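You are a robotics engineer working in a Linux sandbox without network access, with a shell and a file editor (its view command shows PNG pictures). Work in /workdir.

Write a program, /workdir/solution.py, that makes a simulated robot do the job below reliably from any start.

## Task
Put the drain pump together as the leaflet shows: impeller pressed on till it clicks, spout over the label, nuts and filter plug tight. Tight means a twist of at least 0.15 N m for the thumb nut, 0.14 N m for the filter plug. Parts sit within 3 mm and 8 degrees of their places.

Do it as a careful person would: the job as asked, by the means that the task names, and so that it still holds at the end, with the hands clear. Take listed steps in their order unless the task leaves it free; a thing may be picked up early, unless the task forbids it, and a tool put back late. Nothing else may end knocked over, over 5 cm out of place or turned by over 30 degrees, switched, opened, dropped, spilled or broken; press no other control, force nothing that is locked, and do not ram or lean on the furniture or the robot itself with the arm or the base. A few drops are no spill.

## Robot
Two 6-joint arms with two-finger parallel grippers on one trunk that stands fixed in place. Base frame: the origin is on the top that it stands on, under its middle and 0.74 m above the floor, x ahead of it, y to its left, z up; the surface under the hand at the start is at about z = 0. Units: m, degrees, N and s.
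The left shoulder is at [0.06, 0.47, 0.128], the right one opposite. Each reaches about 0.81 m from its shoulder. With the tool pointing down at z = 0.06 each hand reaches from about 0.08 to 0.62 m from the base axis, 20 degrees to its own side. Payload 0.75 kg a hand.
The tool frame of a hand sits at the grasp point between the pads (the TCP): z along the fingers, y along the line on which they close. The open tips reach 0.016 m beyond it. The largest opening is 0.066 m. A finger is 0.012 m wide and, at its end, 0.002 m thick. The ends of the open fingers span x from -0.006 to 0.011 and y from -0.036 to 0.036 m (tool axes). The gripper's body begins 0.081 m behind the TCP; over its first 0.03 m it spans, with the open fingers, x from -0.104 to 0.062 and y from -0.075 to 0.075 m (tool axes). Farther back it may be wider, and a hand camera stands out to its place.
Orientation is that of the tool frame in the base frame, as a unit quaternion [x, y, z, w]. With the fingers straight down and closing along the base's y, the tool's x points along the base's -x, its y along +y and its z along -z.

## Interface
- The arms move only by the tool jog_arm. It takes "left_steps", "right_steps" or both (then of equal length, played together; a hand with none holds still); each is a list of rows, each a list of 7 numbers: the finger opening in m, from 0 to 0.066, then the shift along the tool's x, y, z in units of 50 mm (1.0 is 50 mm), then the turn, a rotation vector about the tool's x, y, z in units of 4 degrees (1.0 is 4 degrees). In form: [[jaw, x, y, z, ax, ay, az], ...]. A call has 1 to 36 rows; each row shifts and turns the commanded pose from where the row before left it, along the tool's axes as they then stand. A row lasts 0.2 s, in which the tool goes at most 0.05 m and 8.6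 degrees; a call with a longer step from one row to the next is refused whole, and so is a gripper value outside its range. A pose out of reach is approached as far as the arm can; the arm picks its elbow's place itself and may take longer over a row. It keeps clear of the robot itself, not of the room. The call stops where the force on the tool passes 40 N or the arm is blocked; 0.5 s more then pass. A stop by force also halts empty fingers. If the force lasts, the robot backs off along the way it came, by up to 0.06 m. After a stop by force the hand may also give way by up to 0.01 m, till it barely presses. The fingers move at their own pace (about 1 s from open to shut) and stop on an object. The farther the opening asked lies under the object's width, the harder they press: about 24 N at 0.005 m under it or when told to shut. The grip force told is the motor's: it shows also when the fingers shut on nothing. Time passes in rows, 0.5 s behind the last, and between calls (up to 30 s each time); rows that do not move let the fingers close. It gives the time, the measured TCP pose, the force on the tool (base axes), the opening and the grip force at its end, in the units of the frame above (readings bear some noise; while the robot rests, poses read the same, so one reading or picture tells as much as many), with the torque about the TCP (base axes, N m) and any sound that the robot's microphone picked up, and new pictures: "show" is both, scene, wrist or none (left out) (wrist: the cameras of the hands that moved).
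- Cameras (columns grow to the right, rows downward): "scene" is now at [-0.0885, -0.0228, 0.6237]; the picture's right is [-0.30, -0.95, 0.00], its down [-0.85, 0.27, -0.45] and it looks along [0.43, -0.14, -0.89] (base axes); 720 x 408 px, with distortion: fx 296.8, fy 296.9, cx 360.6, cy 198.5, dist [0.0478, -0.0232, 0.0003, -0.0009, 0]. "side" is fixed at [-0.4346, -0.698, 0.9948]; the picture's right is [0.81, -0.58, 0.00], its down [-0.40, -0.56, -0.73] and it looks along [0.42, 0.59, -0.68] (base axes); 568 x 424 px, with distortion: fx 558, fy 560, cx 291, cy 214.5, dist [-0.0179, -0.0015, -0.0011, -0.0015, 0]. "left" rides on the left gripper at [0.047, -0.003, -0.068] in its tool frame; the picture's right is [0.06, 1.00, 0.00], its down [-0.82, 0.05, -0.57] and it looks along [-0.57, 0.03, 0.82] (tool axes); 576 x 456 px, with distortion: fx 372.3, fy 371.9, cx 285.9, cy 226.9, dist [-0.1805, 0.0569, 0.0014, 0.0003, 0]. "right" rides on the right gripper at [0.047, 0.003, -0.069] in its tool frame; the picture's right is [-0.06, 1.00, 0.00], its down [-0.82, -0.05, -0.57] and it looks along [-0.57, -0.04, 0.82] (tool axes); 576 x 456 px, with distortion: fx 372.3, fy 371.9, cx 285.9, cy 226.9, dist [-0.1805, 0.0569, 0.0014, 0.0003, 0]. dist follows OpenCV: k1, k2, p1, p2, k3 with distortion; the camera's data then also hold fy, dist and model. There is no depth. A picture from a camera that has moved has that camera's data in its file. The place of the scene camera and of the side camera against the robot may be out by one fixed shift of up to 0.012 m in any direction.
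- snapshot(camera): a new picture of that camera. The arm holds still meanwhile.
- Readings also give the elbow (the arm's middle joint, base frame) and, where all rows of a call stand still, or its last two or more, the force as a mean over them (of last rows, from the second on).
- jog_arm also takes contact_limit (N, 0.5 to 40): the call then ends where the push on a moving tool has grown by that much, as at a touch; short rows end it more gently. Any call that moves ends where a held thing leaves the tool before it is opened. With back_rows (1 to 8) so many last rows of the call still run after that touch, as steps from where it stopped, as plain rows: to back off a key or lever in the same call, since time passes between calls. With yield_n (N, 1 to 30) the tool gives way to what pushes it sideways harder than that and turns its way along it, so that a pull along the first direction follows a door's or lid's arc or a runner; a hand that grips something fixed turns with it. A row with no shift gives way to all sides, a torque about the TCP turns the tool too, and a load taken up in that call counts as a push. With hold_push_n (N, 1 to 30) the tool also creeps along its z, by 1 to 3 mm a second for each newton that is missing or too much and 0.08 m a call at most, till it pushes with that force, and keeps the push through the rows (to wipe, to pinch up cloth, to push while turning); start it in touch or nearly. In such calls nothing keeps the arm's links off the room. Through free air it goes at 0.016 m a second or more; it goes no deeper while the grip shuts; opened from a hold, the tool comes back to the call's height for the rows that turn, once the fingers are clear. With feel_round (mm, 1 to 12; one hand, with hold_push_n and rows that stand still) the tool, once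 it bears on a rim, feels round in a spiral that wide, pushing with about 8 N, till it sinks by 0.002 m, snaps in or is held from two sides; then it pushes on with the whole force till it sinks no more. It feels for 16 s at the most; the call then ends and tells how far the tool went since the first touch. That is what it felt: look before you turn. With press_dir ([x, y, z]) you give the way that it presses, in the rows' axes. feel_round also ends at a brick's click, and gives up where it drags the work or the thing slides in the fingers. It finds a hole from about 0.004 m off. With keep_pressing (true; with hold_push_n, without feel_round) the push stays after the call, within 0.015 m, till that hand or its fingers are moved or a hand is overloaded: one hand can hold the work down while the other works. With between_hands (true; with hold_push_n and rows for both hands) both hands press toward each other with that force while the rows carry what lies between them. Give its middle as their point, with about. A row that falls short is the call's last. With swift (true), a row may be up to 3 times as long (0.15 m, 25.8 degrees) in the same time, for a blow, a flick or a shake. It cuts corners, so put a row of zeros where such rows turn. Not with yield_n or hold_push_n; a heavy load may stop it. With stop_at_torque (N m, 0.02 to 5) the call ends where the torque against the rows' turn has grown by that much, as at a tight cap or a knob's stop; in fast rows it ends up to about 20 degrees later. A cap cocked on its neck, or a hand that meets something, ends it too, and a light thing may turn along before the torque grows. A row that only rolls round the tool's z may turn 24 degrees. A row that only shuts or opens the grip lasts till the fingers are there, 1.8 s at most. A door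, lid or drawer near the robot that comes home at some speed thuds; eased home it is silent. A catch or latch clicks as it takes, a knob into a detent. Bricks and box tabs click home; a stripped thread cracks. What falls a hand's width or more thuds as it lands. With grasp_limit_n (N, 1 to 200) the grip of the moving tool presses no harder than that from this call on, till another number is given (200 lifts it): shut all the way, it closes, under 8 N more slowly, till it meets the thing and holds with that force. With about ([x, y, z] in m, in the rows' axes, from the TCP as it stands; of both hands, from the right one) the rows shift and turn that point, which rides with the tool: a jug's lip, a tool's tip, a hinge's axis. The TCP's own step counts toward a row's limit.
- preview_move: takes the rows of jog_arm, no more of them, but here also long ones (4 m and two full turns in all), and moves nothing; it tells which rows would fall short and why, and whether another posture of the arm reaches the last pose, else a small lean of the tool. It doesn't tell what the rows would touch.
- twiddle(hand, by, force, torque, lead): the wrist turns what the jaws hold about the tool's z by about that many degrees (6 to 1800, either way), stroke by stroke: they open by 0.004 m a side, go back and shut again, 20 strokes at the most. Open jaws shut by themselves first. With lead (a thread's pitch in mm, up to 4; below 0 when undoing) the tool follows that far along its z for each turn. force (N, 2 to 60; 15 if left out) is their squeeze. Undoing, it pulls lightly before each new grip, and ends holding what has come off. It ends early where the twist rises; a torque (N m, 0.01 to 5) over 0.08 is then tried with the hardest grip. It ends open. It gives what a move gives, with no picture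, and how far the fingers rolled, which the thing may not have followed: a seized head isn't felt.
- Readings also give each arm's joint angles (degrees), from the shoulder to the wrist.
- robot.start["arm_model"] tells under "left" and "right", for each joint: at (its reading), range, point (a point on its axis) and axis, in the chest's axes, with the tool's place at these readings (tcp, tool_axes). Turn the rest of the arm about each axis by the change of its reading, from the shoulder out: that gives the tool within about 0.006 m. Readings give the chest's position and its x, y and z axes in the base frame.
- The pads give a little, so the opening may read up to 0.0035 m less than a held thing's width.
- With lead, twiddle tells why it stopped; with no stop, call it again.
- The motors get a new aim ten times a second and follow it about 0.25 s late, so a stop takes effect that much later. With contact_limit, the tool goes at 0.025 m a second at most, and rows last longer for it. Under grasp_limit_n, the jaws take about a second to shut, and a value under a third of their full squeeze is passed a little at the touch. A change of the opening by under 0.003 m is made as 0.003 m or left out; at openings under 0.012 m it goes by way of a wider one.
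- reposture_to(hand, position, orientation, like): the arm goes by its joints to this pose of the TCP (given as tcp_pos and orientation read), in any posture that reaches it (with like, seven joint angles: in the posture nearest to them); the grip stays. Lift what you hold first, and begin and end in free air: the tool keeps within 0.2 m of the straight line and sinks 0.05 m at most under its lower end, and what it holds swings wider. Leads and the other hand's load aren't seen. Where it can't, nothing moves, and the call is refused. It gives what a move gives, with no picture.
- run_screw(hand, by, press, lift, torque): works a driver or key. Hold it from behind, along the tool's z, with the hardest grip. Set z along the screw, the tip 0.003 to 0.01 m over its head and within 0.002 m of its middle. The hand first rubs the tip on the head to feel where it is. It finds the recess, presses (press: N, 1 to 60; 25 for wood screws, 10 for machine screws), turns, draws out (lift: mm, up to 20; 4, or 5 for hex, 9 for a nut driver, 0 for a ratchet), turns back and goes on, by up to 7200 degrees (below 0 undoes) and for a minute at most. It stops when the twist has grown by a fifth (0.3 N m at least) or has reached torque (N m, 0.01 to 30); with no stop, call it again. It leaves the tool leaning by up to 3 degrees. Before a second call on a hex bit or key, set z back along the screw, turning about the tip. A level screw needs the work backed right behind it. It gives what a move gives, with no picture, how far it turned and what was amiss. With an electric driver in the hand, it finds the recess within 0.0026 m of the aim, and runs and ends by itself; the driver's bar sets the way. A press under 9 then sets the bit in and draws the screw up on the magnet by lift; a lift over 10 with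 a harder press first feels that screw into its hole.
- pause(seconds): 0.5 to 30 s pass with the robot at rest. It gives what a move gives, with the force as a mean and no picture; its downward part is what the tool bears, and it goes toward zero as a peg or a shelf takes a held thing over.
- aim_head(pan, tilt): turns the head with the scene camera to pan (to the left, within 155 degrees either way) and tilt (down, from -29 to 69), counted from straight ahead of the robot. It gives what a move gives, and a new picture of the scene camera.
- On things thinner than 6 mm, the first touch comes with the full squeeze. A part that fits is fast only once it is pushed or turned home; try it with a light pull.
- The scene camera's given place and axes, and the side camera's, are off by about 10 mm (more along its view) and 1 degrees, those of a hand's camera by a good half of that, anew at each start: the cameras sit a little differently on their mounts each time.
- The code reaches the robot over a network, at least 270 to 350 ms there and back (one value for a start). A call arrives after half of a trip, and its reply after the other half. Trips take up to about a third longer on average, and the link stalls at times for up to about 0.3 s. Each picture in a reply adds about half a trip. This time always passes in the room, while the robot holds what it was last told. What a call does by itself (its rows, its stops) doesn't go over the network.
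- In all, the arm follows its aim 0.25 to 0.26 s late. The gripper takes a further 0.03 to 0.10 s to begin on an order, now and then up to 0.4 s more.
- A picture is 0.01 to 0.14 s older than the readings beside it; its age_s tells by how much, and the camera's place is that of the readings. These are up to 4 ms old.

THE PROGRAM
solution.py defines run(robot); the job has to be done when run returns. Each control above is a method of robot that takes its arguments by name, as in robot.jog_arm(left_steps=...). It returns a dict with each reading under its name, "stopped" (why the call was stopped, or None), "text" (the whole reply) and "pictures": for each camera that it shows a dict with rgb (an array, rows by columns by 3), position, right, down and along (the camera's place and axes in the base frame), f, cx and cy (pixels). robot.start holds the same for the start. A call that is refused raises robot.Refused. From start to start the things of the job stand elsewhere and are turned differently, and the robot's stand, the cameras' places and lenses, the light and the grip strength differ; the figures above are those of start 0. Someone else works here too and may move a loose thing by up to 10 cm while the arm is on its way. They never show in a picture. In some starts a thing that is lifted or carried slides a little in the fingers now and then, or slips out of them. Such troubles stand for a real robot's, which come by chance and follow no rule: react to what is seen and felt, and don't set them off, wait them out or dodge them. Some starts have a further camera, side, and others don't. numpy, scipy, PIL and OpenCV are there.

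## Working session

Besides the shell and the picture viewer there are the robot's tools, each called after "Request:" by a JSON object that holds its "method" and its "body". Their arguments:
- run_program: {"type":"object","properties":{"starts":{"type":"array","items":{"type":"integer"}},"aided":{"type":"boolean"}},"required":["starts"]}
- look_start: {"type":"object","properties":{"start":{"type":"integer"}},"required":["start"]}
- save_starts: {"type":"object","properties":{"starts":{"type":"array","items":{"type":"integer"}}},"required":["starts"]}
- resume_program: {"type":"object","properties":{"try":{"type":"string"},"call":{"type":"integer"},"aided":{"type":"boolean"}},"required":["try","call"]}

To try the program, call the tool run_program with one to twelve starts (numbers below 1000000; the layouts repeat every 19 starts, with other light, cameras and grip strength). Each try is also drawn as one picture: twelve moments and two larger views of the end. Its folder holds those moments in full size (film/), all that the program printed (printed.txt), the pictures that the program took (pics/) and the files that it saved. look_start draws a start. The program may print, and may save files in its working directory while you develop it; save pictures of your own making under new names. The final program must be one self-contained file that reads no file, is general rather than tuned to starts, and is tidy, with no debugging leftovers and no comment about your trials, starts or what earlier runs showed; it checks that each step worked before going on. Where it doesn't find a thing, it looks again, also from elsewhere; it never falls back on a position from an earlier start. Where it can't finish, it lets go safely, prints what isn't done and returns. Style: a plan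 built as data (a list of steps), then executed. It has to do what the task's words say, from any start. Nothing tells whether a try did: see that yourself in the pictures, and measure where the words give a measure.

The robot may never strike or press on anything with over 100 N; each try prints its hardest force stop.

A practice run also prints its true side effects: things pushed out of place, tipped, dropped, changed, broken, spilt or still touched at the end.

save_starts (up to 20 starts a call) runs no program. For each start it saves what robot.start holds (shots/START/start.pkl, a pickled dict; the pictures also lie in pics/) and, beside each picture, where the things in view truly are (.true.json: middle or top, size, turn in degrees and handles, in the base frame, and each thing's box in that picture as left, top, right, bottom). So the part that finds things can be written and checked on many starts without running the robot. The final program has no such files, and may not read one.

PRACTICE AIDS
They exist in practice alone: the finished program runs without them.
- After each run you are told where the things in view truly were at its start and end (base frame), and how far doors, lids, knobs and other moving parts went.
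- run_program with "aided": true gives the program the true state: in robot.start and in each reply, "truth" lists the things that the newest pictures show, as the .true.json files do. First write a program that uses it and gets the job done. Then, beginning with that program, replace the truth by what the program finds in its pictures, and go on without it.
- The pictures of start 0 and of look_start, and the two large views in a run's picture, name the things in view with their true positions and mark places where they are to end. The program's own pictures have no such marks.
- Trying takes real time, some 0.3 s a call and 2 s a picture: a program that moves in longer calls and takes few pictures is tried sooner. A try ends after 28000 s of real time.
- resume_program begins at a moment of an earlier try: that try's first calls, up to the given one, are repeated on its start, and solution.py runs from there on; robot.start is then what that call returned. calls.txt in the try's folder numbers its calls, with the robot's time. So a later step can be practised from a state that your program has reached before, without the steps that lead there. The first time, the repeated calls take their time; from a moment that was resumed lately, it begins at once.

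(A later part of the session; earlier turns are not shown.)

View /workdir/pics/m.png

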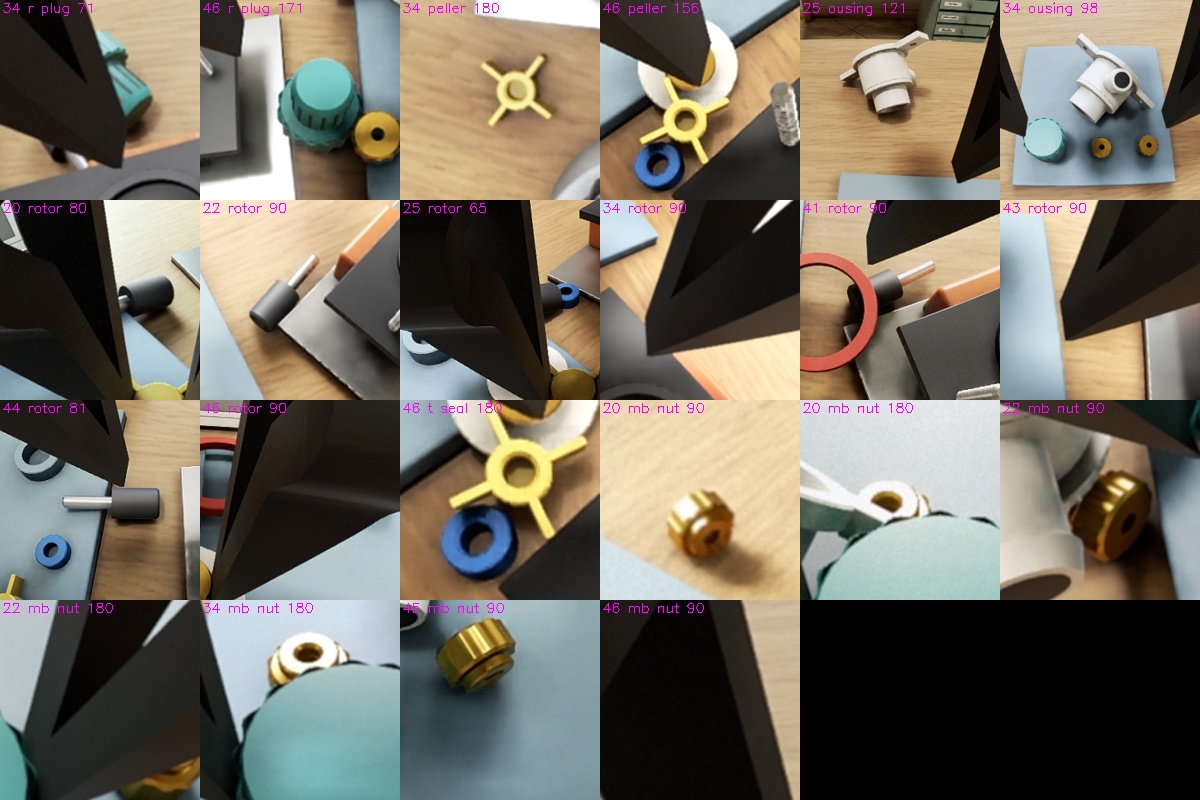

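```bash
cd /workdir && wc -l src/* && cat src/10_geometry* src/20_vision*
```

```text
   87 src/10_geometry.py
  371 src/20_vision.py
  112 src/30_things.py
   55 src/40_filter.py
  155 src/50_arm.py
  152 src/60_hand.py
  213 src/70_bench.py
  570 src/80_job.py
 1715 total
from copy import copy, deepcopy
from dataclasses import dataclass

import cv2
import numpy as np
from scipy.spatial.transform import Rotation

DEG = np.pi / 180
UP = np.array([0.0, 0.0, 1.0])


# ---------------------------------------------------------------- poses

def rotation(vector):
    x, y, z = vector
    angle = np.sqrt(x * x + y * y + z * z)
    k = np.array([[0, -z, y], [z, 0, -x], [-y, x, 0]])
    if angle < 1e-9:
        return np.eye(3) + k
    return np.eye(3) + np.sin(angle) / angle * k + (1 - np.cos(angle)) / angle ** 2 * k @ k


def rotvec(matrix):
    return Rotation.from_matrix(matrix).as_rotvec()


def frame(position=(0, 0, 0), axes=None):
    pose = np.eye(4)
    pose[:3, 3] = position
    if axes is not None:
        pose[:3, :3] = axes
    return pose


def upright(position, yaw=0.0):
    return frame(position, rotation(UP * yaw))


def step(six):
    """The pose of a shift (first three numbers) and a rotation vector (last three)."""
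    return frame(six[:3], rotation(six[3:]))


def unstep(pose):
    return np.r_[pose[:3, 3], rotvec(pose[:3, :3])]


def inverse(pose):
    return frame(-pose[:3, :3].T @ pose[:3, 3], pose[:3, :3].T)


def carry(pose, points):
    return np.asarray(points, float) @ pose[:3, :3].T + pose[:3, 3]


def shifted(pose, by):
    return frame(pose[:3, 3] + by, pose[:3, :3])


def yaw_of(pose):
    return np.arctan2(pose[1, 0], pose[0, 0])


def wrap(angle, period=2 * np.pi):
    return (angle + period / 2) % period - period / 2


def unit(vectors):
    return vectors / (np.linalg.norm(vectors, axis=-1, keepdims=True) + 1e-12)


def spread(x, y, z, tilt, yaw):
    """The covariance of a pose from standard deviations in mm and degrees."""
    return np.diag(np.square([x, y, z, tilt * DEG, tilt * DEG, yaw * DEG]))


def line(start, goal, stride, turn=6 * DEG):
    """Poses along the straight way to the goal."""
    way = unstep(inverse(start) @ goal)
    count = int(max(np.linalg.norm(way[:3]) / stride, np.linalg.norm(way[3:]) / turn)) + 1
    return [start @ step(way * k / count) for k in range(1, count + 1)]


def jacobian(function, x, delta):
    base = function(x)
    return base, np.stack([(function(x + d) - base) / d.sum() for d in np.diag(delta)], axis=1)


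# ---------------------------------------------------------------- shapes

# A cue tells how a surface differs from what lies beside it, as weights on the logarithms
# of red, green, blue and the least of the three.
CUES = {
    "any": (0, 0, 0, 0),
    "dark": (-0.33, -0.33, -0.33, 0),
    "light": (0.33, 0.33, 0.33, 0),
    "white": (0, 0, 0, 1.2),
    "grey": (-0.8, 0, 0.8, 0),
    "red": (0.7, -0.7, 0, 0),
    "orange": (1.2, -1.2, 0, 0),
    "yellow": (0.3, 0.5, -0.8, 0),
    "teal": (-1.0, 1.0, 0, 0),
    "blue": (-0.6, 0, 0.6, 0),
    "pale blue": (-1.2, 0, 1.2, 0),
}


def spokes(radius):
    angles = np.linspace(0, 2 * np.pi, int(16 + 1.6 * radius), endpoint=False)
    return np.c_[np.cos(angles), np.sin(angles), 0 * angles]


class Tube:
    """An upright cylinder, with a bore if `bore` is given; `face` is the cue of its end against its side."""

    def __init__(self, radius, low, high, cue, at=(0, 0), bore=0.0, weight=1.0, face="any"):
        self.radius, self.low, self.high, self.bore = radius, low, high, bore
        self.cue, self.face, self.at, self.weight = cue, face, np.array([*at, 0.0]), weight

    def holds(self, points, margin):
        r = np.hypot(points[..., 0] - self.at[0], points[..., 1] - self.at[1])
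        z = points[..., 2]
        inside = (r < self.radius + margin) & (z > self.low - margin) & (z < self.high + margin)
        return inside & (r > self.bore - margin) if self.bore else inside

    def edges(self, eye):
        """Yields points, tangents, outward directions and the cue of each visible run of edge."""
        for radius, outward in ((self.radius, 1), (self.bore, -1))[:2 if self.bore else 1]:
            radial = spokes(radius)
            for z, cap in ((self.high, 1), (self.low, -1)):
                points = self.at + radius * radial + z * UP
                wall_seen = outward * ((eye - points) * radial).sum(1) > 0
                cap_seen = cap * (eye[2] - z) > 0
                tangents = np.cross(UP, radial)
                normals = outward * radial + cap * UP
                if outward < 0 and radius < 15 and cap_seen:
                    yield points, tangents, radial, "dark"
                    continue
                outline = wall_seen != cap_seen
                yield points[outline], tangents[outline], normals[outline], self.cue
                crease = wall_seen & cap_seen
                yield points[crease], tangents[crease], outward * radial[crease], self.face
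        toward = (eye - self.at) * (1, 1, 0)
        cos = self.radius / max(np.linalg.norm(toward), 1e-6)
        count = int((self.high - self.low) / 3)
        if cos < 1 and count > 1:
            heights = np.linspace(self.low, self.high, count + 2)[1:-1, None] * UP
            for side in (1, -1):
                normal = rotation(UP * side * np.arccos(cos)) @ unit(toward)
                yield (self.at + self.radius * normal + heights, np.tile(UP, (count, 1)),
                       np.tile(normal, (count, 1)), self.cue)


class Block:
    """A box between two corners."""

    def __init__(self, low, high, cue, pitch=4.0, weight=1.0):
        self.low, self.high = np.array(low, float), np.array(high, float)
        self.cue, self.pitch, self.weight = cue, pitch, weight

    def holds(self, points, margin):
        return ((points > self.low - margin) & (points < self.high + margin)).all(-1)

    def edges(self, eye):
        axes, ends = np.eye(3), {-1: self.low, 1: self.high}
        for along, a, b in ((0, 1, 2), (1, 2, 0), (2, 0, 1)):
            count = int((self.high[along] - self.low[along]) / self.pitch)
            for side_a, side_b in ((1, 1), (1, -1), (-1, 1), (-1, -1)):
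                seen = (int(side_a * (eye[a] - ends[side_a][a]) > 0)
                        + int(side_b * (eye[b] - ends[side_b][b]) > 0))
                if not seen or count < 2:
                    continue
                points = np.empty((count, 3))
                points[:, along] = np.linspace(self.low[along], self.high[along], count + 2)[1:-1]
                points[:, a], points[:, b] = ends[side_a][a], ends[side_b][b]
                yield (points, np.tile(axes[along], (count, 1)),
                       np.tile(side_a * axes[a] + side_b * axes[b], (count, 1)),
                       self.cue if seen == 1 else "any")


class Spot:
    """A round patch or opening in a level face."""

    def __init__(self, radius, height, at=(0, 0), cue="dark", weight=1.0):
        self.radius, self.centre, self.cue, self.weight = radius, np.array([*at, height]), cue, weight

    def holds(self, points, margin):
        return np.zeros(points.shape[:-1], bool)

    def edges(self, eye):
        if eye[2] > self.centre[2]:
            radial = spokes(self.radius)
            yield self.centre + self.radius * radial, np.cross(UP, radial), radial, self.cue


class Placed:
    """A solid at another pose."""

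    def __init__(self, solid, pose):
        self.solid, self.pose, self.cue, self.weight = solid, pose, solid.cue, solid.weight

    def holds(self, points, margin):
        return self.solid.holds(carry(inverse(self.pose), points), margin)

    def edges(self, eye):
        turn = self.pose[:3, :3].T
        for points, tangents, normals, cue in self.solid.edges(carry(inverse(self.pose), eye)):
            yield carry(self.pose, points), tangents @ turn, normals @ turn, cue


class Outline:
    """Edge samples of a thing, in its own frame."""

    def __init__(self, points, tangents, normals, cues, weights):
        self.points, self.tangents, self.normals = points, tangents, normals
        self.cues, self.weights = cues, weights

    def part(self, keep):
        return Outline(self.points[keep], self.tangents[keep], self.normals[keep],
                       self.cues[keep], self.weights[keep])


RAY_STEPS = np.r_[np.arange(0.8, 12, 1.0), np.arange(12, 110, 2.5)]


def crosses(solids, starts, directions, margin):
    points = starts[:, None] + RAY_STEPS[None, :, None] * directions[:, None]
    hit = np.zeros(len(starts), bool)
    for solid in solids:
        hit |= solid.holds(points, margin).any(1)
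    return hit


def outline_of(solids, eye, screens=()):
    """The edges that `eye` sees; `screens` are other things, as (solids, pose in this frame)."""
    runs = []
    for solid in solids:
        alike = [other for other in solids if other.cue == solid.cue and other is not solid]
        for points, tangents, normals, cue in solid.edges(eye) if solid.weight else ():
            cues = np.tile(np.array(CUES[cue], float), (len(points), 1))
            if cue == solid.cue and alike:
                beside = points + 0.7 * normals
                cues[crosses(alike, beside, unit(beside - eye), 0.3)] = 0
            runs.append((points, tangents, normals, cues, np.full(len(points), solid.weight)))
    edges = Outline(*(np.concatenate(column) for column in zip(*runs)))
    toward = unit(eye - edges.points)
    hidden = crosses(solids, edges.points, toward, -0.25)
    for others, pose in screens:
        back = inverse(pose)
        hidden |= crosses(others, carry(back, edges.points), toward @ back[:3, :3].T, 0.8)
    return edges.part(~hidden)


# ---------------------------------------------------------------- pictures

class Picture:
    def __init__(self, data):
        rgb = data["rgb"].astype(np.float32)
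        self.height, self.width = rgb.shape[:2]
        self.root = cv2.GaussianBlur(16 * np.sqrt(rgb + 4), (0, 0), 0.6)
        self.log = cv2.GaussianBlur(np.log(np.dstack([rgb, rgb.min(2)]) + 12), (0, 0), 0.8)
        self.hidden = np.zeros((self.height, self.width), np.float32)
        self.focal = np.array([data["f"], data.get("fy", data["f"])])
        self.centre = np.array([data["cx"], data["cy"]])
        self.distortion = np.array(data.get("dist", np.zeros(5)), float)
        axes = np.array([data["right"], data["down"], data["along"]]).T
        self.camera = frame(1000 * np.array(data["position"]), Rotation.from_matrix(axes).as_matrix())

    def pixels(self, points):
        """Where points of the camera's frame show."""
        depth = np.maximum(points[..., 2], 1.0)
        x, y = points[..., 0] / depth, points[..., 1] / depth
        r2 = np.minimum(x * x + y * y, 2.0)
        k1, k2, p1, p2, k3 = self.distortion
        gain = 1 + r2 * (k1 + r2 * (k2 + r2 * k3))
        return np.stack([x * gain + 2 * p1 * x * y + p2 * (r2 + 2 * x * x),
                         y * gain + p1 * (r2 + 2 * y * y) + 2 * p2 * x * y], -1) * self.focal + self.centre

    @staticmethod
    def sample(image, pixels):
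        pixels = np.clip(pixels, -9, 9999).astype(np.float32)
        return cv2.remap(image, pixels[..., 0], pixels[..., 1], cv2.INTER_LINEAR,
                         borderMode=cv2.BORDER_REPLICATE)

    def shows(self, pixels):
        inside = ((pixels > 3) & (pixels < (self.width - 4, self.height - 4))).all(-1)
        return inside & (self.sample(self.hidden, pixels.reshape(-1, *pixels.shape[-2:])) < 0.5).reshape(inside.shape)

    def place(self, edges, poses):
        """Pixels and outward pixel normals of the edges, for a stack of poses in the camera's frame."""
        turn = poses[:, :3, :3].transpose(0, 2, 1)
        points = edges.points @ turn + poses[:, None, :3, 3]
        tangents, normals = edges.tangents @ turn, edges.normals @ turn
        plane = np.cross(points, tangents)
        outward = np.sign((plane * normals).sum(-1, keepdims=True))
        return self.pixels(points), unit(plane[..., :2]) * outward

    @staticmethod
    def contrast(drop, cues):
        """How well a drop in log colour across an edge suits its cue, from -0.5 to 1."""
        signed = np.clip((drop * cues).sum(-1) / 0.3, -0.5, 1)
        plain = np.minimum(np.abs(drop).max(-1) / 0.3, 1) * 0.7
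        return np.where(cues.any(-1), signed, plain)

    def scores(self, edges, poses, gap):
        pixels, normals = self.place(edges, poses)
        drop = self.sample(self.log, pixels - gap * normals) - self.sample(self.log, pixels + gap * normals)
        value = np.where(self.shows(pixels), self.contrast(drop, edges.cues), 0.15)
        return value @ edges.weights / edges.weights.sum()

    def nearest_edges(self, edges, pose, reach):
        """For each sample the best edge across it: pixels, normals, offsets, strengths and what shows."""
        pixels, normals = (a[0] for a in self.place(edges, pose[None]))
        offsets = np.arange(-reach - 2, reach + 2.1, 0.5)
        line = pixels[:, None] + offsets[None, :, None] * normals[:, None]
        aside = (normals[:, ::-1] * (1.2, -1.2))[:, None]
        root, log = (sum(self.sample(image, line + k * aside) for k in (-1, 0, 1)) / 3
                     for image in (self.root, self.log))
        slope = np.linalg.norm(root[:, 2:] - root[:, :-2], axis=2)
        before, here, after = slope[:, 1:-3], slope[:, 2:-2], slope[:, 3:-1]
        offsets = offsets[3:-3]
        strength = self.contrast(log[:, :-6] - log[:, 6:], edges.cues[:, None])
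        strength = np.where((here >= after) & (here > before) & (here > 3), strength, 0)
        merit = strength * np.minimum(here, 40) ** 0.4 * np.exp(-(offsets / reach) ** 2)
        best = np.arange(len(pixels)), merit.argmax(1)
        a, b, c = before[best], here[best], after[best]
        fine = 0.25 * np.clip((a - c) / np.minimum(a - 2 * b + c, -1e-6), -1, 1)
        shows = self.shows(pixels)
        return pixels, normals, offsets[best[1]] + fine, np.maximum(strength[best], 0) * shows, shows


class Match:
    """A thing's pose in the camera's frame, what the edges tell of it, and how well they fit."""

    def __init__(self, pose, information, quality, seen, score):
        self.pose, self.information = pose, information
        self.quality, self.seen, self.score = quality, seen, score


def refine(picture, edges, pose, prior, covariance, reaches=(5, 3, 2, 2)):
    """Pulls a pose onto the picture's edges."""
    stiffness = np.linalg.inv(covariance)
    rough = max(1.0, 0.45 * picture.focal[0] / np.linalg.norm(pose[:3, 3]))    # in pixels: what the shapes leave out
    for reach in reaches:
        reach = max(reach, 2 * rough)
        pixels, normals, offsets, strength, shows = picture.nearest_edges(edges, pose, reach)
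        goals = pixels + offsets[:, None] * normals

        def misfit(six):
            return ((picture.pixels(carry(pose @ step(six), edges.points)) - goals) * normals).sum(1)

        errors, slopes = jacobian(misfit, np.zeros(6), np.array([0.01] * 3 + [1e-4] * 3))
        away, six = unstep(inverse(prior) @ pose), np.zeros(6)
        for _ in range(4):
            left = errors + slopes @ six
            weights = edges.weights * np.minimum(2 * strength, 1) / (1 + (left / (0.3 * reach)) ** 2)
            information = slopes.T @ (slopes * weights[:, None])
            six = -np.linalg.solve(information + stiffness, slopes.T @ (weights * errors) + stiffness @ away)
        pose = pose @ step(six)
    met = edges.weights * np.minimum(2 * strength, 1) * np.exp(-((errors + slopes @ six) / rough) ** 2)
    importance = np.where(edges.cues.any(1), 1.0, 0.5)
    visible, whole = (edges.weights * importance) @ shows, edges.weights @ importance
    quality = met @ importance / max(visible, 1e-6)
    away = unstep(inverse(prior) @ pose)
    score = (met @ importance + 0.2 * (whole - visible)) / whole - 0.002 * away @ stiffness @ away
    return Match(pose, information, quality, visible / whole, score)


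def varied(pose, sixes):
    steps = np.tile(np.eye(4), (len(sixes), 1, 1))
    steps[:, :3, :3] = Rotation.from_rotvec(sixes[:, 3:]).as_matrix()
    steps[:, :3, 3] = sixes[:, :3]
    return pose @ steps


def locate(picture, outline, prior, covariance, gap=4.0):
    """Finds a thing near its prior pose; `outline` gives its edges for a pose in the camera's frame."""
    random = np.random.default_rng(1)
    edges = outline(prior)
    if len(edges.points) < 12:
        return Match(prior, np.zeros((6, 6)), 0.0, 0.0, 0.0)
    few = edges.part(random.permutation(len(edges.points))[:110])
    root = np.linalg.cholesky(covariance)
    trial = picture.place(few, varied(prior, np.r_[np.zeros((1, 6)), root.T]))[0]
    sway = np.sqrt(np.minimum(np.square(trial[1:] - trial[0]).sum(-1), 1e5).mean(1))

    def distinct(draws, merits, apart, most):
        """The best draws that lie so many pixels apart."""
        order = np.argsort(-merits)[:400]
        pixels, kept = picture.place(few, varied(prior, draws[order] @ root.T))[0], []
        for k in range(len(order)):
            if len(kept) < most and (np.square(pixels[kept] - pixels[k]).sum(-1).mean(-1) > apart ** 2).all():
                kept.append(k)
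        return draws[order[kept]]

    starts = [prior]
    if sway.max() > 1.0:
        count = int(np.clip(25 * np.square(sway).sum() / gap ** 2, 300, 9000))
        draws = random.normal(size=(count, 6)) * 1.2
        merits = picture.scores(few, varied(prior, draws @ root.T), gap) - 0.002 * np.square(draws).sum(1)
        draws = distinct(draws, merits, 0.7 * gap, 24)
        for width in (gap, 0.7 * gap, 0.5 * gap):
            stride = np.minimum(0.7, 0.7 * width / (sway + 1e-6))
            brood = draws[:, None] + random.normal(size=(len(draws), 50, 6)) * stride
            brood[:, 0] = draws
            merits = picture.scores(few, varied(prior, brood.reshape(-1, 6) @ root.T), max(width, 1.5))
            merits = merits.reshape(len(draws), -1) - 0.002 * np.square(brood).sum(2)
            draws = distinct(brood[np.arange(len(draws)), merits.argmax(1)], merits.max(1), 0.6 * width, len(draws) * 3 // 5 + 1)
        starts += list(varied(prior, draws @ root.T))
    reaches = (gap + 1, max(0.75 * gap, 2), 2)
    best = max((refine(picture, edges, start, prior, covariance, reaches) for start in starts),
               key=lambda match: match.score)
    edges = outline(best.pose)
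    if len(edges.points) < 12:
        return Match(prior, np.zeros((6, 6)), 0.0, 0.0, 0.0)
    return refine(picture, edges, best.pose, prior, covariance, (3, 2, 2))


def seen_as(solids, screens=()):
    """The outline function of a thing; `screens` are (solids, pose in the camera's frame)."""
    def outline(pose):
        back = inverse(pose)
        return outline_of(solids, back[:3, 3], [(others, back @ place) for others, place in screens])
    return outline


def sweep(picture, camera, shape, centre, reach, height, gap, count=4):
    """Tries a shape upright all over a level area; gives its best poses there, best first."""
    back, found = inverse(camera), []
    cell = max(2 * shape.radius, 40)
    ticks = np.arange(-np.ceil(reach / cell), np.ceil(reach / cell) + 1) * cell
    for x, y in ((x, y) for x in ticks for y in ticks if np.hypot(x, y) < reach + cell / 2):
        middle = np.array([centre[0] + x, centre[1] + y, 0.0])
        seen = carry(back, middle)
        aside = np.abs(picture.pixels(seen) - picture.centre) - picture.focal * cell / max(seen[2], 1)
        if seen[2] < 60 or (aside > picture.centre).any():
            continue
        pitch = 1.3 * gap * np.linalg.norm(seen) / picture.focal[0]
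        steps = np.arange(-cell / 2, cell / 2, pitch)
        spots = np.array([middle + (a, b, 0) for a in steps for b in steps])
        spots[:, 2] = height(spots)
        for yaw in np.arange(0, shape.period or 1e-6, min(1.4 * pitch / shape.radius, 20 * DEG)):
            poses = np.tile(upright((0, 0, 0), yaw), (len(spots), 1, 1))
            poses[:, :3, 3] = spots
            edges = outline_of(shape.solids, carry(inverse(upright(spots.mean(0), yaw)), camera[:3, 3]))
            telling = np.flatnonzero(edges.cues.any(1))
            edges = edges.part(telling[::len(telling) // 80 + 1])
            scores = picture.scores(edges, back @ poses, gap)
            found += [(scores[k], poses[k], edges, pitch) for k in np.argsort(-scores)[:2]]
    jitter, finer, best = np.random.default_rng(1).uniform(-1, 1, (200, 6)), [], []
    for _, pose, edges, pitch in sorted(found, key=lambda entry: -entry[0])[:80]:
        poses = varied(pose, jitter * pitch * (1, 1, 0, 0, 0, bool(shape.period) / shape.radius))
        scores = picture.scores(edges, back @ poses, 0.7 * gap)
        finer.append((scores.max(), poses[scores.argmax()]))
    for _, pose in sorted(finer, key=lambda entry: -entry[0]):
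        if len(best) < count and all(np.linalg.norm((pose - other)[:3, 3]) > 0.7 * shape.radius for other in best):
            best.append(pose)
    return best
```

```bash
cd /workdir && cat src/30_things* src/40_filter*
```

```text
# ---------------------------------------------------------------- the things, in mm

@dataclass(eq=False)
class Shape:
    solids: list
    height: float
    radius: float
    period: float = 0.0            # of its symmetry about z; 0 if it is round
    rests: tuple = (0.0,)          # heights over its board at which it may lie
    stand: Tube = None             # the room that its stand takes up on the board


# The motor's frame: x from the label to the coil, y along the studs, z up from the table.
FLANGE = 55.0
SPIGOT_TOP = 59.6
STUD_SPAN = 47.0
STUD_TOP = 87.0
MOTOR_FLANGE = Block((-37.1, -60.2, 49.3), (37.1, 60.2, FLANGE), "dark")
MOTOR_BASE = Block((-55, -74.9, 0.3), (55, 74.9, 4.3), "grey", pitch=5, weight=0.5)
MOTOR = Shape([
    MOTOR_FLANGE,
    MOTOR_BASE,
    Tube(26.08, FLANGE, SPIGOT_TOP, "any", bore=22.35, weight=0.7),
    Spot(10.77, FLANGE),
    Tube(3.0, FLANGE, STUD_TOP - 1, "any", at=(0, STUD_SPAN), weight=0.2),
    Tube(3.0, FLANGE, STUD_TOP - 1, "any", at=(0, -STUD_SPAN), weight=0.2),
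    Block((-32, -33.4, 4), (30, 33.4, 49.3), "any", weight=0),
    Block((30, -25.8, 7), (50, 25.8, 37), "orange", pitch=2.5, weight=0.5),
], STUD_TOP, 70, 360 * DEG)

BOARD_TOP = 11.0
BOARD_HALF = 98.9
BOARD = Shape([Block((-BOARD_HALF, -BOARD_HALF, 3), (BOARD_HALF, BOARD_HALF, BOARD_TOP), "pale blue", pitch=5)],
              BOARD_TOP, 140, 90 * DEG)

ROTOR = Shape([Tube(9.85, 0, 26, "dark", face="light"), Tube(4.0, 26, 58.5, "any", weight=0.5), Spot(2.9, 60, cue="any", weight=3)],
              60, 10, stand=Tube(17, 0, 11, "any"))
PLATE = Shape([Tube(21.5, 0, 4, "light"), Tube(10.45, 4, 13, "yellow"), Spot(4.4, 13)], 13, 21.5)
SEAL = Shape([Tube(9.35, 0, 9, "blue"), Spot(4.25, 9, weight=0.5)], 9, 9.5)
IMPELLER = Shape([Tube(8.5, 0, 13.5, "yellow")]
                 + [Placed(Block((8.5, -1.29, 2), (19, 1.29, 11.3), "yellow", pitch=2.2), upright((0, 0, 0), k * 90 * DEG))
                    for k in range(4)], 14, 19, 90 * DEG)
GASKET = Shape([Tube(34.5, 0, 6, "red", bore=27.1)], 6, 34.5, rests=(8.0, 0.0), stand=Tube(38, 0, 6.5, "any"))

EAR_TOP = 6.6
NECK_TOP = 66.0
SPOUT = frame((0, 0, 23.7), rotation((0, -90 * DEG, 0)))
HOUSING = Shape([
    Tube(34.7, 2, 5.4, "white", weight=0.5),
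    Tube(28.7, 5.4, 43.65, "white"),
    Tube(20.1, 43.65, NECK_TOP, "white"),
    Spot(15.43, NECK_TOP, weight=2),
    Block((-11.1, 31, 2), (11.1, 62, EAR_TOP), "white"),
    Block((-11.1, -62, 2), (11.1, -31, EAR_TOP), "white"),
    Spot(3.5, EAR_TOP, (0, STUD_SPAN), weight=2),
    Spot(3.5, EAR_TOP, (0, -STUD_SPAN), weight=2),
    Placed(Tube(10.65, 28, 56.5, "white"), SPOUT),
    Placed(Spot(7.6, 56.5, weight=2), SPOUT),
], NECK_TOP, 63, 360 * DEG)
NUT = Shape([Tube(12.0, 4.9, 14.85, "yellow"), Spot(2.9, 14.85, cue="any", weight=2), Tube(7, 0, 4.9, "any", weight=0)], 15, 12.5)
PLUG = Shape([Tube(21.5, 26.5, 41.2, "teal", weight=0.5), Spot(19.9, 42, cue="any", weight=1.5),
              Tube(14.5, 0, 26.5, "any", weight=0)], 42, 22,
             rests=(4.0, 0.0), stand=Tube(20, 0, 29, "any"))

TIP = 15.7       # how far the fingertips reach beyond the TCP
PAD = 3.8        # the middle of the fingertips along the tool's x
WIDEST = 66.0


class Fingers:
    """Both fingers as a solid in the tool's frame."""

    def __init__(self, opening):
        self.opening = opening

    def holds(self, points, margin):
        x, y, up = points[..., 0], np.abs(points[..., 1]) - self.opening / 2, TIP - points[..., 2]
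        return np.min([up, x + 1.15 + 0.35 * up, 8.8 + 0.2 * up - x, y - 0.1 * up, 1.6 + 0.44 * up - y], axis=0) > -margin


def finger_outline(opening):
    """The edges of both fingers in the tool's frame."""
    runs = []
    for side in (1, -1):
        for start, end, outward, count in (
                ((-1.15, 0, TIP), (-16.85, 4.4, -30), (-1, -1, 0), 22),
                ((-1.15, 0, TIP), (8.8, 0, TIP), (0, -1, 0.3), 7),
                ((8.8, 1.6, TIP), (17.86, 21.9, -30), (1, 0.3, 0), 22)):
            points = (np.linspace(start, end, count + 2)[1:-1] + (0, opening / 2, 0)) * (1, side, 1)
            runs.append((points, np.tile(unit(points[-1] - points[0]), (count, 1)),
                         np.tile(np.multiply(outward, (1, side, 1)), (count, 1)),
                         np.tile(CUES["dark"], (count, 1)), np.ones(count)))
    return Outline(*(np.concatenate(column) for column in zip(*runs)))


def hand_hull(opening):
    """Points on the outside of the fingers and under the gripper's body and camera, in the tool's frame."""
    fingers = [(x, side * (opening / 2 + y), TIP - up) for up in range(0, 72, 4) for side in (1, -1)
               for x in np.linspace(-1.2 - 0.42 * up, 8.8 + 0.3 * up, 4) for y in (0.1 * up, 1.6 + 0.44 * up)]
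    body = [(x, y, -81) for x in np.linspace(-104, 62, 12) for y in np.linspace(-75, 75, 11)]
    camera = [(x, y, -58) for x in (35, 50, 65) for y in (-18, 0, 18)]
    return np.array(fingers + body + camera)


def finger_shadows(opening):
    """Each finger's silhouette from the hand's camera, as a polygon in the tool's frame."""
    corners = np.array([(-30, 8, -66), (-16.85, 4.4, -30), (-1.15, 0, TIP), (8.8, 0, TIP), (8.8, 1.6, TIP),
                        (13.3, 11.8, -7), (17.9, 21.9, -30), (27, 28, -38), (24, 45, -45), (0, 70, -60)])
    dense = np.concatenate([np.linspace(a, b, 5) for a, b in zip(corners, corners[1:])])
    return [(dense + (0, opening / 2, 0)) * (1, side, 1) for side in (1, -1)]


# ---------------------------------------------------------------- what is known

class Belief:
    """A Kalman filter over named groups of numbers."""

    def __init__(self):
        self.mean, self.covariance, self.slices = np.zeros(0), np.zeros((0, 0)), {}

    def __getitem__(self, name):
        return self.mean[self.slices[name]]

    def start(self, name, mean, deviations):
        """Sets a group anew, apart from all others."""
        if name not in self.slices:
            self.slices[name] = slice(len(self.mean), len(self.mean) + len(mean))
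            self.mean, self.covariance = np.pad(self.mean, (0, len(mean))), np.pad(self.covariance, (0, len(mean)))
        self.fade(name, 0.0, deviations)
        self.mean[self.slices[name]] = mean

    def fade(self, name, keep, deviations):
        """Lets a group drift toward zero, where it scatters by `deviations`."""
        group = self.slices[name]
        self.mean[group] *= keep
        self.covariance[group] *= keep
        self.covariance[:, group] *= keep
        self.loosen(name, np.sqrt(1 - keep ** 2) * np.asarray(deviations))

    def loosen(self, name, deviations):
        group = self.slices[name]
        self.covariance[group, group] += np.diag(np.square(deviations))

    def expect(self, pose_now, names, radius):
        """What a camera should see of a thing of this radius: the pose that `pose_now()` makes of the
        named groups, its covariance with what blurred edges add, and its slopes."""
        pose, slopes = pose_now(), np.zeros((6, len(self.mean)))
        back = inverse(pose)
        for index in np.concatenate([np.arange(len(self.mean))[self.slices[name]] for name in names]):
            self.mean[index] += 1e-5
            change = back @ pose_now()
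            self.mean[index] -= 1e-5
            slopes[:, index] = change[(0, 1, 2, 2, 0, 1), (3, 3, 3, 1, 2, 0)] / 1e-5
        blur = 0.0008 * np.linalg.norm(pose[:3, 3])
        noise = spread(blur, blur, blur, blur / radius / DEG, blur / radius / DEG)
        noise[:3, :3] += np.outer(back[:3, 3], back[:3, 3]) * (blur / radius) ** 2
        return pose, slopes @ self.covariance @ slopes.T + noise, slopes

    def learn(self, expectation, match):
        """Takes in a match that was found with this expectation as its prior."""
        pose, covariance, slopes = expectation
        gain = self.covariance @ slopes.T @ np.linalg.inv(covariance)
        after = np.linalg.inv(np.linalg.inv(covariance) + match.information)
        self.mean += gain @ unstep(inverse(pose) @ match.pose)
        self.covariance -= gain @ (covariance - after) @ gain.T
```

```bash
cd /workdir && cat src/50_arm* src/60_hand*
```

```text
# ---------------------------------------------------------------- the arms

class Trouble(Exception):
    """A step did not go as it should."""


class Link:
    """The robot, its latest readings and what it has heard."""

    def __init__(self, robot):
        self.robot, self.reply, self.listeners, self.sounds = robot, robot.start, [], []

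    def call(self, control, **arguments):
        try:
            reply = getattr(self.robot, control)(**arguments)
        except self.robot.Refused as refusal:
            raise Trouble(f"{control} was refused: {refusal}") from refusal
        self.reply = {**self.reply, **reply}
        self.sounds += [text for text in reply["text"].splitlines() if text.startswith("heard")]
        [note(text) for text in reply["text"].splitlines() if text.startswith(("heard", "stopped", "row"))]  # dev
        for listener in self.listeners:
            listener()
        return self.reply

    def picture(self, camera):
        self.call("pause", seconds=0.5)
        return Picture(self.call("snapshot", camera=camera)["pictures"][camera])


class Arm:
    """One arm in terms of its motors' angles. It aims beyond each joint's goal by what friction will hold back."""

    JOINTS = [0, 1, 3, 4, 5, 6]
    STIFFNESS = 250e3    # of a joint, in N mm a radian
    # How far a joint trails its aim when it moves either way, and how much more for each mm of its level reach.
    TRAIL = {1: np.radians([0.3, 0.3, -0.05, 0.25, 0.35, 0.3]), -1: np.radians([-0.3, -0.1, 0, -0.25, -0.3, -0.3])}
    SAG = {1: np.radians([0, -0.001, 0, 0, 0, 0]), -1: np.radians([0, -0.0046, -0.0036, 0, 0, 0])}

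    def __init__(self, link, side):
        self.link, self.side = link, side
        model = link.reply["arm_model"][side]
        chest = self.read_pose()[:3, 3] - 1000 * np.array(model["tcp"])
        self.zero = np.radians(model["at"])[self.JOINTS]
        self.limits = np.radians(model["range"])[self.JOINTS]
        self.axes = unit(np.array(model["axis"]))[self.JOINTS]
        self.points = 1000 * np.array(model["point"])[self.JOINTS] + chest
        self.home = frame(self.read_pose()[:3, 3], Rotation.from_matrix(np.transpose(model["tool_axes"])).as_matrix())
        self.trail = {way: trail.copy() for way, trail in self.TRAIL.items()}
        self.aim, self.jaw, self.drag = self.read_pose(), WIDEST, 0.02
        self.joints = self.read_joints()

    def reading(self, name):
        return self.link.reply[f"{self.side}_{name}"]

    def read_pose(self):
        return frame(1000 * np.array(self.reading("tcp_pos")), Rotation.from_quat(self.reading("orientation")).as_matrix())

    def read_joints(self):
        """The joint angles, made finer by the pose that is read with them."""
        joints = np.radians(self.reading("joint angles"))[self.JOINTS]
        pose, slopes = self.forward(joints)
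        weights = 1 / np.array([0.07] * 3 + [8e-4] * 3)
        system = np.r_[slopes * weights[:, None], np.eye(6) / 6e-4]
        misfit = np.r_[weights * self.gap(pose, self.read_pose()), np.zeros(6)]
        return joints + np.linalg.lstsq(system, misfit, rcond=None)[0]

    @staticmethod
    def gap(pose, goal):
        return np.r_[goal[:3, 3] - pose[:3, 3], rotvec(goal[:3, :3] @ pose[:3, :3].T)]

    def forward(self, joints):
        """The tool's pose and its slopes by the joints."""
        chain, axes, points = np.eye(4), np.empty((6, 3)), np.empty((6, 3))
        for k, (axis, point) in enumerate(zip(self.axes, self.points)):
            axes[k], points[k] = chain[:3, :3] @ axis, carry(chain, point)
            turn = rotation(axis * (joints[k] - self.zero[k]))
            chain = chain @ frame(point - turn @ point, turn)
        pose = chain @ self.home
        return pose, np.r_[np.cross(axes, pose[:3, 3] - points).T, axes.T]

    def solve(self, goal, joints):
        for _ in range(40):
            pose, slopes = self.forward(joints)
            change = np.linalg.lstsq(slopes, self.gap(pose, goal), rcond=None)[0]
            size = np.abs(change).max()
            joints = joints + change * min(1, 0.3 / (size + 1e-12))
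            if size < 1e-4:
                break
        if size > 1e-4 or (joints < self.limits[:, 0]).any() or (joints > self.limits[:, 1]).any():
            raise Trouble(f"the {self.side} arm cannot reach a pose")
        return joints

    def play(self, rows, **options):
        for first in range(0, len(rows), 36):
            reply = self.link.call("jog_arm", **{f"{self.side}_steps": rows[first:first + 36]}, **options)
            if reply["stopped"] or "out of reach" in reply["text"]:
                self.reposture(self.joints)
                raise Trouble(reply["stopped"] or f"the {self.side} arm has fallen short of a pose")

    def send(self, aims, **options):
        """Plays commanded poses as rows."""
        rows = []
        for aim in aims:
            for pose in line(self.aim, aim, 48, 8.3 * DEG):
                change, self.aim = unstep(inverse(self.aim) @ pose), pose
                rows.append([self.jaw / 1000, *map(float, change[:3] / 50), *map(float, change[3:] / DEG / 4)])
        self.play(rows, **options)

    def twirl(self, *moves, **options):
        """Plays moves of (opening, shift, roll) along and about the tool's z. A bare roll stirs no other joint."""
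        rows = []
        for self.jaw, shift, roll in moves:
            count = int(abs(roll) / (12.5 * DEG)) + 1
            rows += [[self.jaw / 1000, 0, 0, float(shift / count / 50), 0, 0, float(roll / count / DEG / 4)]] * count
            self.aim = self.aim @ upright((0, 0, shift), roll)
        self.play(rows, **options)

    def twist(self):
        """The torque against a clockwise roll beyond the wrist's own drag, in N m."""
        return -self.read_pose()[:3, 2] @ self.reading("wrist_torque") - self.drag

    def aim_for(self, joints, ways=0, push=0.0):
        """The pose to command, so that joints moving these ways end at these angles and push down with this force."""
        levers = self.forward(joints)[1][2]
        ahead, back = (self.trail[way] + self.SAG[way] * np.abs(levers) for way in (1, -1))
        return self.forward(joints + (ahead + back) / 2 + ways * (ahead - back) / 2 - push * levers / self.STIFFNESS)[0]

    def follow(self, path, learn=True, push=0.0):
        """Takes the joints along a path. In free air it learns from where they end how far they trail."""
        start, aims = self.joints, []
        goal, turned, ways = start, start, np.zeros(6)
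        for joints in path:
            moves = np.abs(joints - goal) > 0.03 * DEG
            turned = np.where(moves & (ways * (joints - goal) < 0), goal, turned)
            ways, goal = np.where(moves, np.sign(joints - goal), ways), np.where(moves, joints, goal)
            aims.append(self.aim_for(goal, ways, push))
        self.send(aims + aims[-1:])
        trace("follow", self.side, "err", self.gap(self.forward(goal)[0], self.read_pose())[:3], "dq", (self.joints - goal) / DEG, "ways", ways, "F", self.reading("contact_force"))  # dev
        if np.linalg.norm(self.gap(self.forward(goal)[0], self.read_pose())[:3]) > 20:
            self.reposture(self.joints)
            raise Trouble(f"the {self.side} arm has not got to its goal")
        if learn:
            telling = (turned == start) | (np.abs(goal - turned) > 1.5 * DEG)
            for way in (1, -1):
                self.trail[way] += 0.25 * (telling & (ways == way)) * np.clip(goal - self.joints, -DEG, DEG)

    def reposture(self, joints):
        """Goes by the joints; this also makes the commanded pose known again."""
        self.aim = self.aim_for(joints)
        like = np.array(self.reading("joint angles"))
        like[self.JOINTS] = joints / DEG
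        self.link.call("reposture_to", hand=self.side, position=(self.aim[:3, 3] / 1000).tolist(),
                       orientation=Rotation.from_matrix(self.aim[:3, :3]).as_quat().tolist(), like=like.tolist())


DOWN = frame(axes=np.diag([-1.0, 1.0, -1.0]))
PINCH = frame((PAD, 0, TIP - 3))
SLACK = [0.7] * 3 + [0.2 * DEG] * 3


class Hand(Arm):
    """An arm in terms of where its tool truly is, as its camera has shown."""

    def __init__(self, link, belief, side):
        super().__init__(link, side)
        self.belief, self.inward = belief, -1 if side == "left" else 1
        self.names = self.offsets, self.slack, self.skew = [f"{side} {name}" for name in ("offsets", "slack", "skew")]
        belief.start(self.offsets, np.zeros(6), np.radians([1.5, 1, 1, 2.5, 2.5, 2.5]))
        belief.start(self.slack, np.zeros(6), SLACK)
        belief.start(self.skew, np.zeros(6), [5, 5, 8] + [0.5 * DEG] * 3)
        picture = Picture(link.reply["pictures"][side])
        self.given_mount = inverse(self.read_pose()) @ picture.camera
        self.load, self.hold, self.slip, self.guise = None, np.eye(4), f"{side} slip", f"{side} guise"
        self.quality = 0.0    # with which the load's shape last fitted a picture
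        link.listeners.append(self.update)

    def update(self):
        before, self.joints = self.joints, self.read_joints()
        self.belief.fade(self.slack, np.exp(-np.linalg.norm(self.joints - before) / (40 * DEG)), SLACK)

    def pose(self):
        return self.forward(self.joints + self.belief[self.offsets])[0] @ step(self.belief[self.slack])

    def mount(self):
        return self.given_mount @ step(self.belief[self.skew])

    def camera(self):
        return self.pose() @ self.mount()

    def held(self):
        """The pose of the load in the tool's frame."""
        return PINCH @ step(self.belief[self.slip]) @ inverse(PINCH) @ self.hold

    def take(self, part, hold):
        """Notes a new load. Its guise is the small error with which its shape fits the camera's pictures."""
        self.load, self.hold, self.quality = part, hold, 0.7
        part.lose()
        self.belief.start(self.slip, np.zeros(6), [0.7, 0.3, 0.6, 0.4 * DEG, 0.4 * DEG, 1.5 * DEG])
        tilt = 0.7 / max(part.shape.radius, part.shape.height)
        self.belief.start(self.guise, np.zeros(6), [0.25, 0.25, 0.4, tilt, tilt, 1e-3])

    def let_go(self):
        self.load.last = (self.pose() @ self.held())[:3, 3]
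        self.load = None

    def foot(self):
        """The height of the load's foot."""
        return (self.pose() @ self.held())[2, 3]

    def tips(self):
        """The height of the fingertips."""
        return carry(self.pose(), (PAD, 0, TIP))[2]

    def vantage(self, point, distance, yaw=0.0, lean=0.0):
        """The pose from which the camera faces a point; a lean makes it look more steeply down."""
        pose = upright((0, 0, 0), yaw) @ frame(axes=rotation((0, lean, 0))) @ DOWN
        return shifted(pose, point - carry(pose @ self.given_mount, (0, 0, distance)))

    def opening(self):
        return 1000 * self.reading("grip_width")

    def path(self, poses):
        """The motors' angles for true poses of the tool."""
        offsets, back, path = self.belief[self.offsets], inverse(step(self.belief[self.slack])), [self.joints]
        for pose in poses:
            path.append(self.solve(pose @ back, path[-1] + offsets) - offsets)
        return path[1:]

    def reaches(self, *goals):
        try:
            return bool(self.path(self.route(goals, 60.0)))
        except Trouble:
            return False

    def route(self, goals, stride):
        return [pose for start, goal in zip((self.pose(), *goals), goals) for pose in line(start, goal, stride)]

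    def move(self, *goals, stride=25.0, **options):
        self.follow(self.path(self.route(goals, stride)), **options)

    def relax(self):
        """Takes back the push on whatever the tool touches."""
        self.move(self.pose(), learn=False)

    def approach(self, goal, tolerance=0.5, tries=5):
        """Comes down onto a pose, each time from the same side, until it stands close enough."""
        aside = unit(np.cross(UP, goal[:3, 3] - self.points[0]))
        for _ in range(tries):
            self.move(shifted(goal, 6 * UP + 2 * aside), stride=4)
            self.move(goal, stride=3)
            error = (self.pose() - goal)[:3, 3]
            if np.hypot(*error[:2]) < tolerance and abs(error[2]) < 1 + tolerance:
                break
        note("approach", _ + 1, error)  # dev

    def rise(self, by, stride=8.0):
        self.move(shifted(self.pose(), by * UP), stride=stride, learn=False)

    def grip(self, opening, **options):
        self.jaw = opening
        self.send([self.aim], **options)

    def shut(self, force):
        """Closes the fingers, and waits till they have stopped."""
        before = np.inf
        while self.opening() < before - 0.7:
            before = self.opening()
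            self.grip(0, grasp_limit_n=force)

    def play(self, rows, **options):
        try:
            super().play(rows, **options)
        finally:
            self.feel_load()

    def feel_load(self):
        if self.load and self.opening() < 1.5:
            name = self.load.name
            self.let_go()
            raise Trouble(f"the {name} has slipped out of the fingers")

    def picture(self):
        """A picture of the hand's camera, with the fingers masked."""
        picture = self.link.picture(self.side)
        self.feel_load()
        self.mask(picture)
        return picture

    def mask(self, picture):
        for shadow in finger_shadows(self.opening()):
            corners = picture.pixels(carry(inverse(self.mount()), shadow))
            cv2.fillPoly(picture.hidden, [corners.astype(np.int32)], 1.0)
        picture.hidden = cv2.dilate(picture.hidden, np.ones((7, 7)))

    def find_fingers(self, picture):
        """Learns how the camera sits on the hand."""
        picture.hidden[:] = 0
        edges = finger_outline(self.opening())
        expectation = self.belief.expect(lambda: inverse(self.mount()), [self.skew], 60)
        match = locate(picture, lambda pose: edges, *expectation[:2])
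        if match.quality > 0.6:
            self.belief.learn(expectation, match)
        self.mask(picture)
        note("fingers", self.side, match.quality, self.belief[self.skew][:3])  # dev
        return match.quality > 0.6
```

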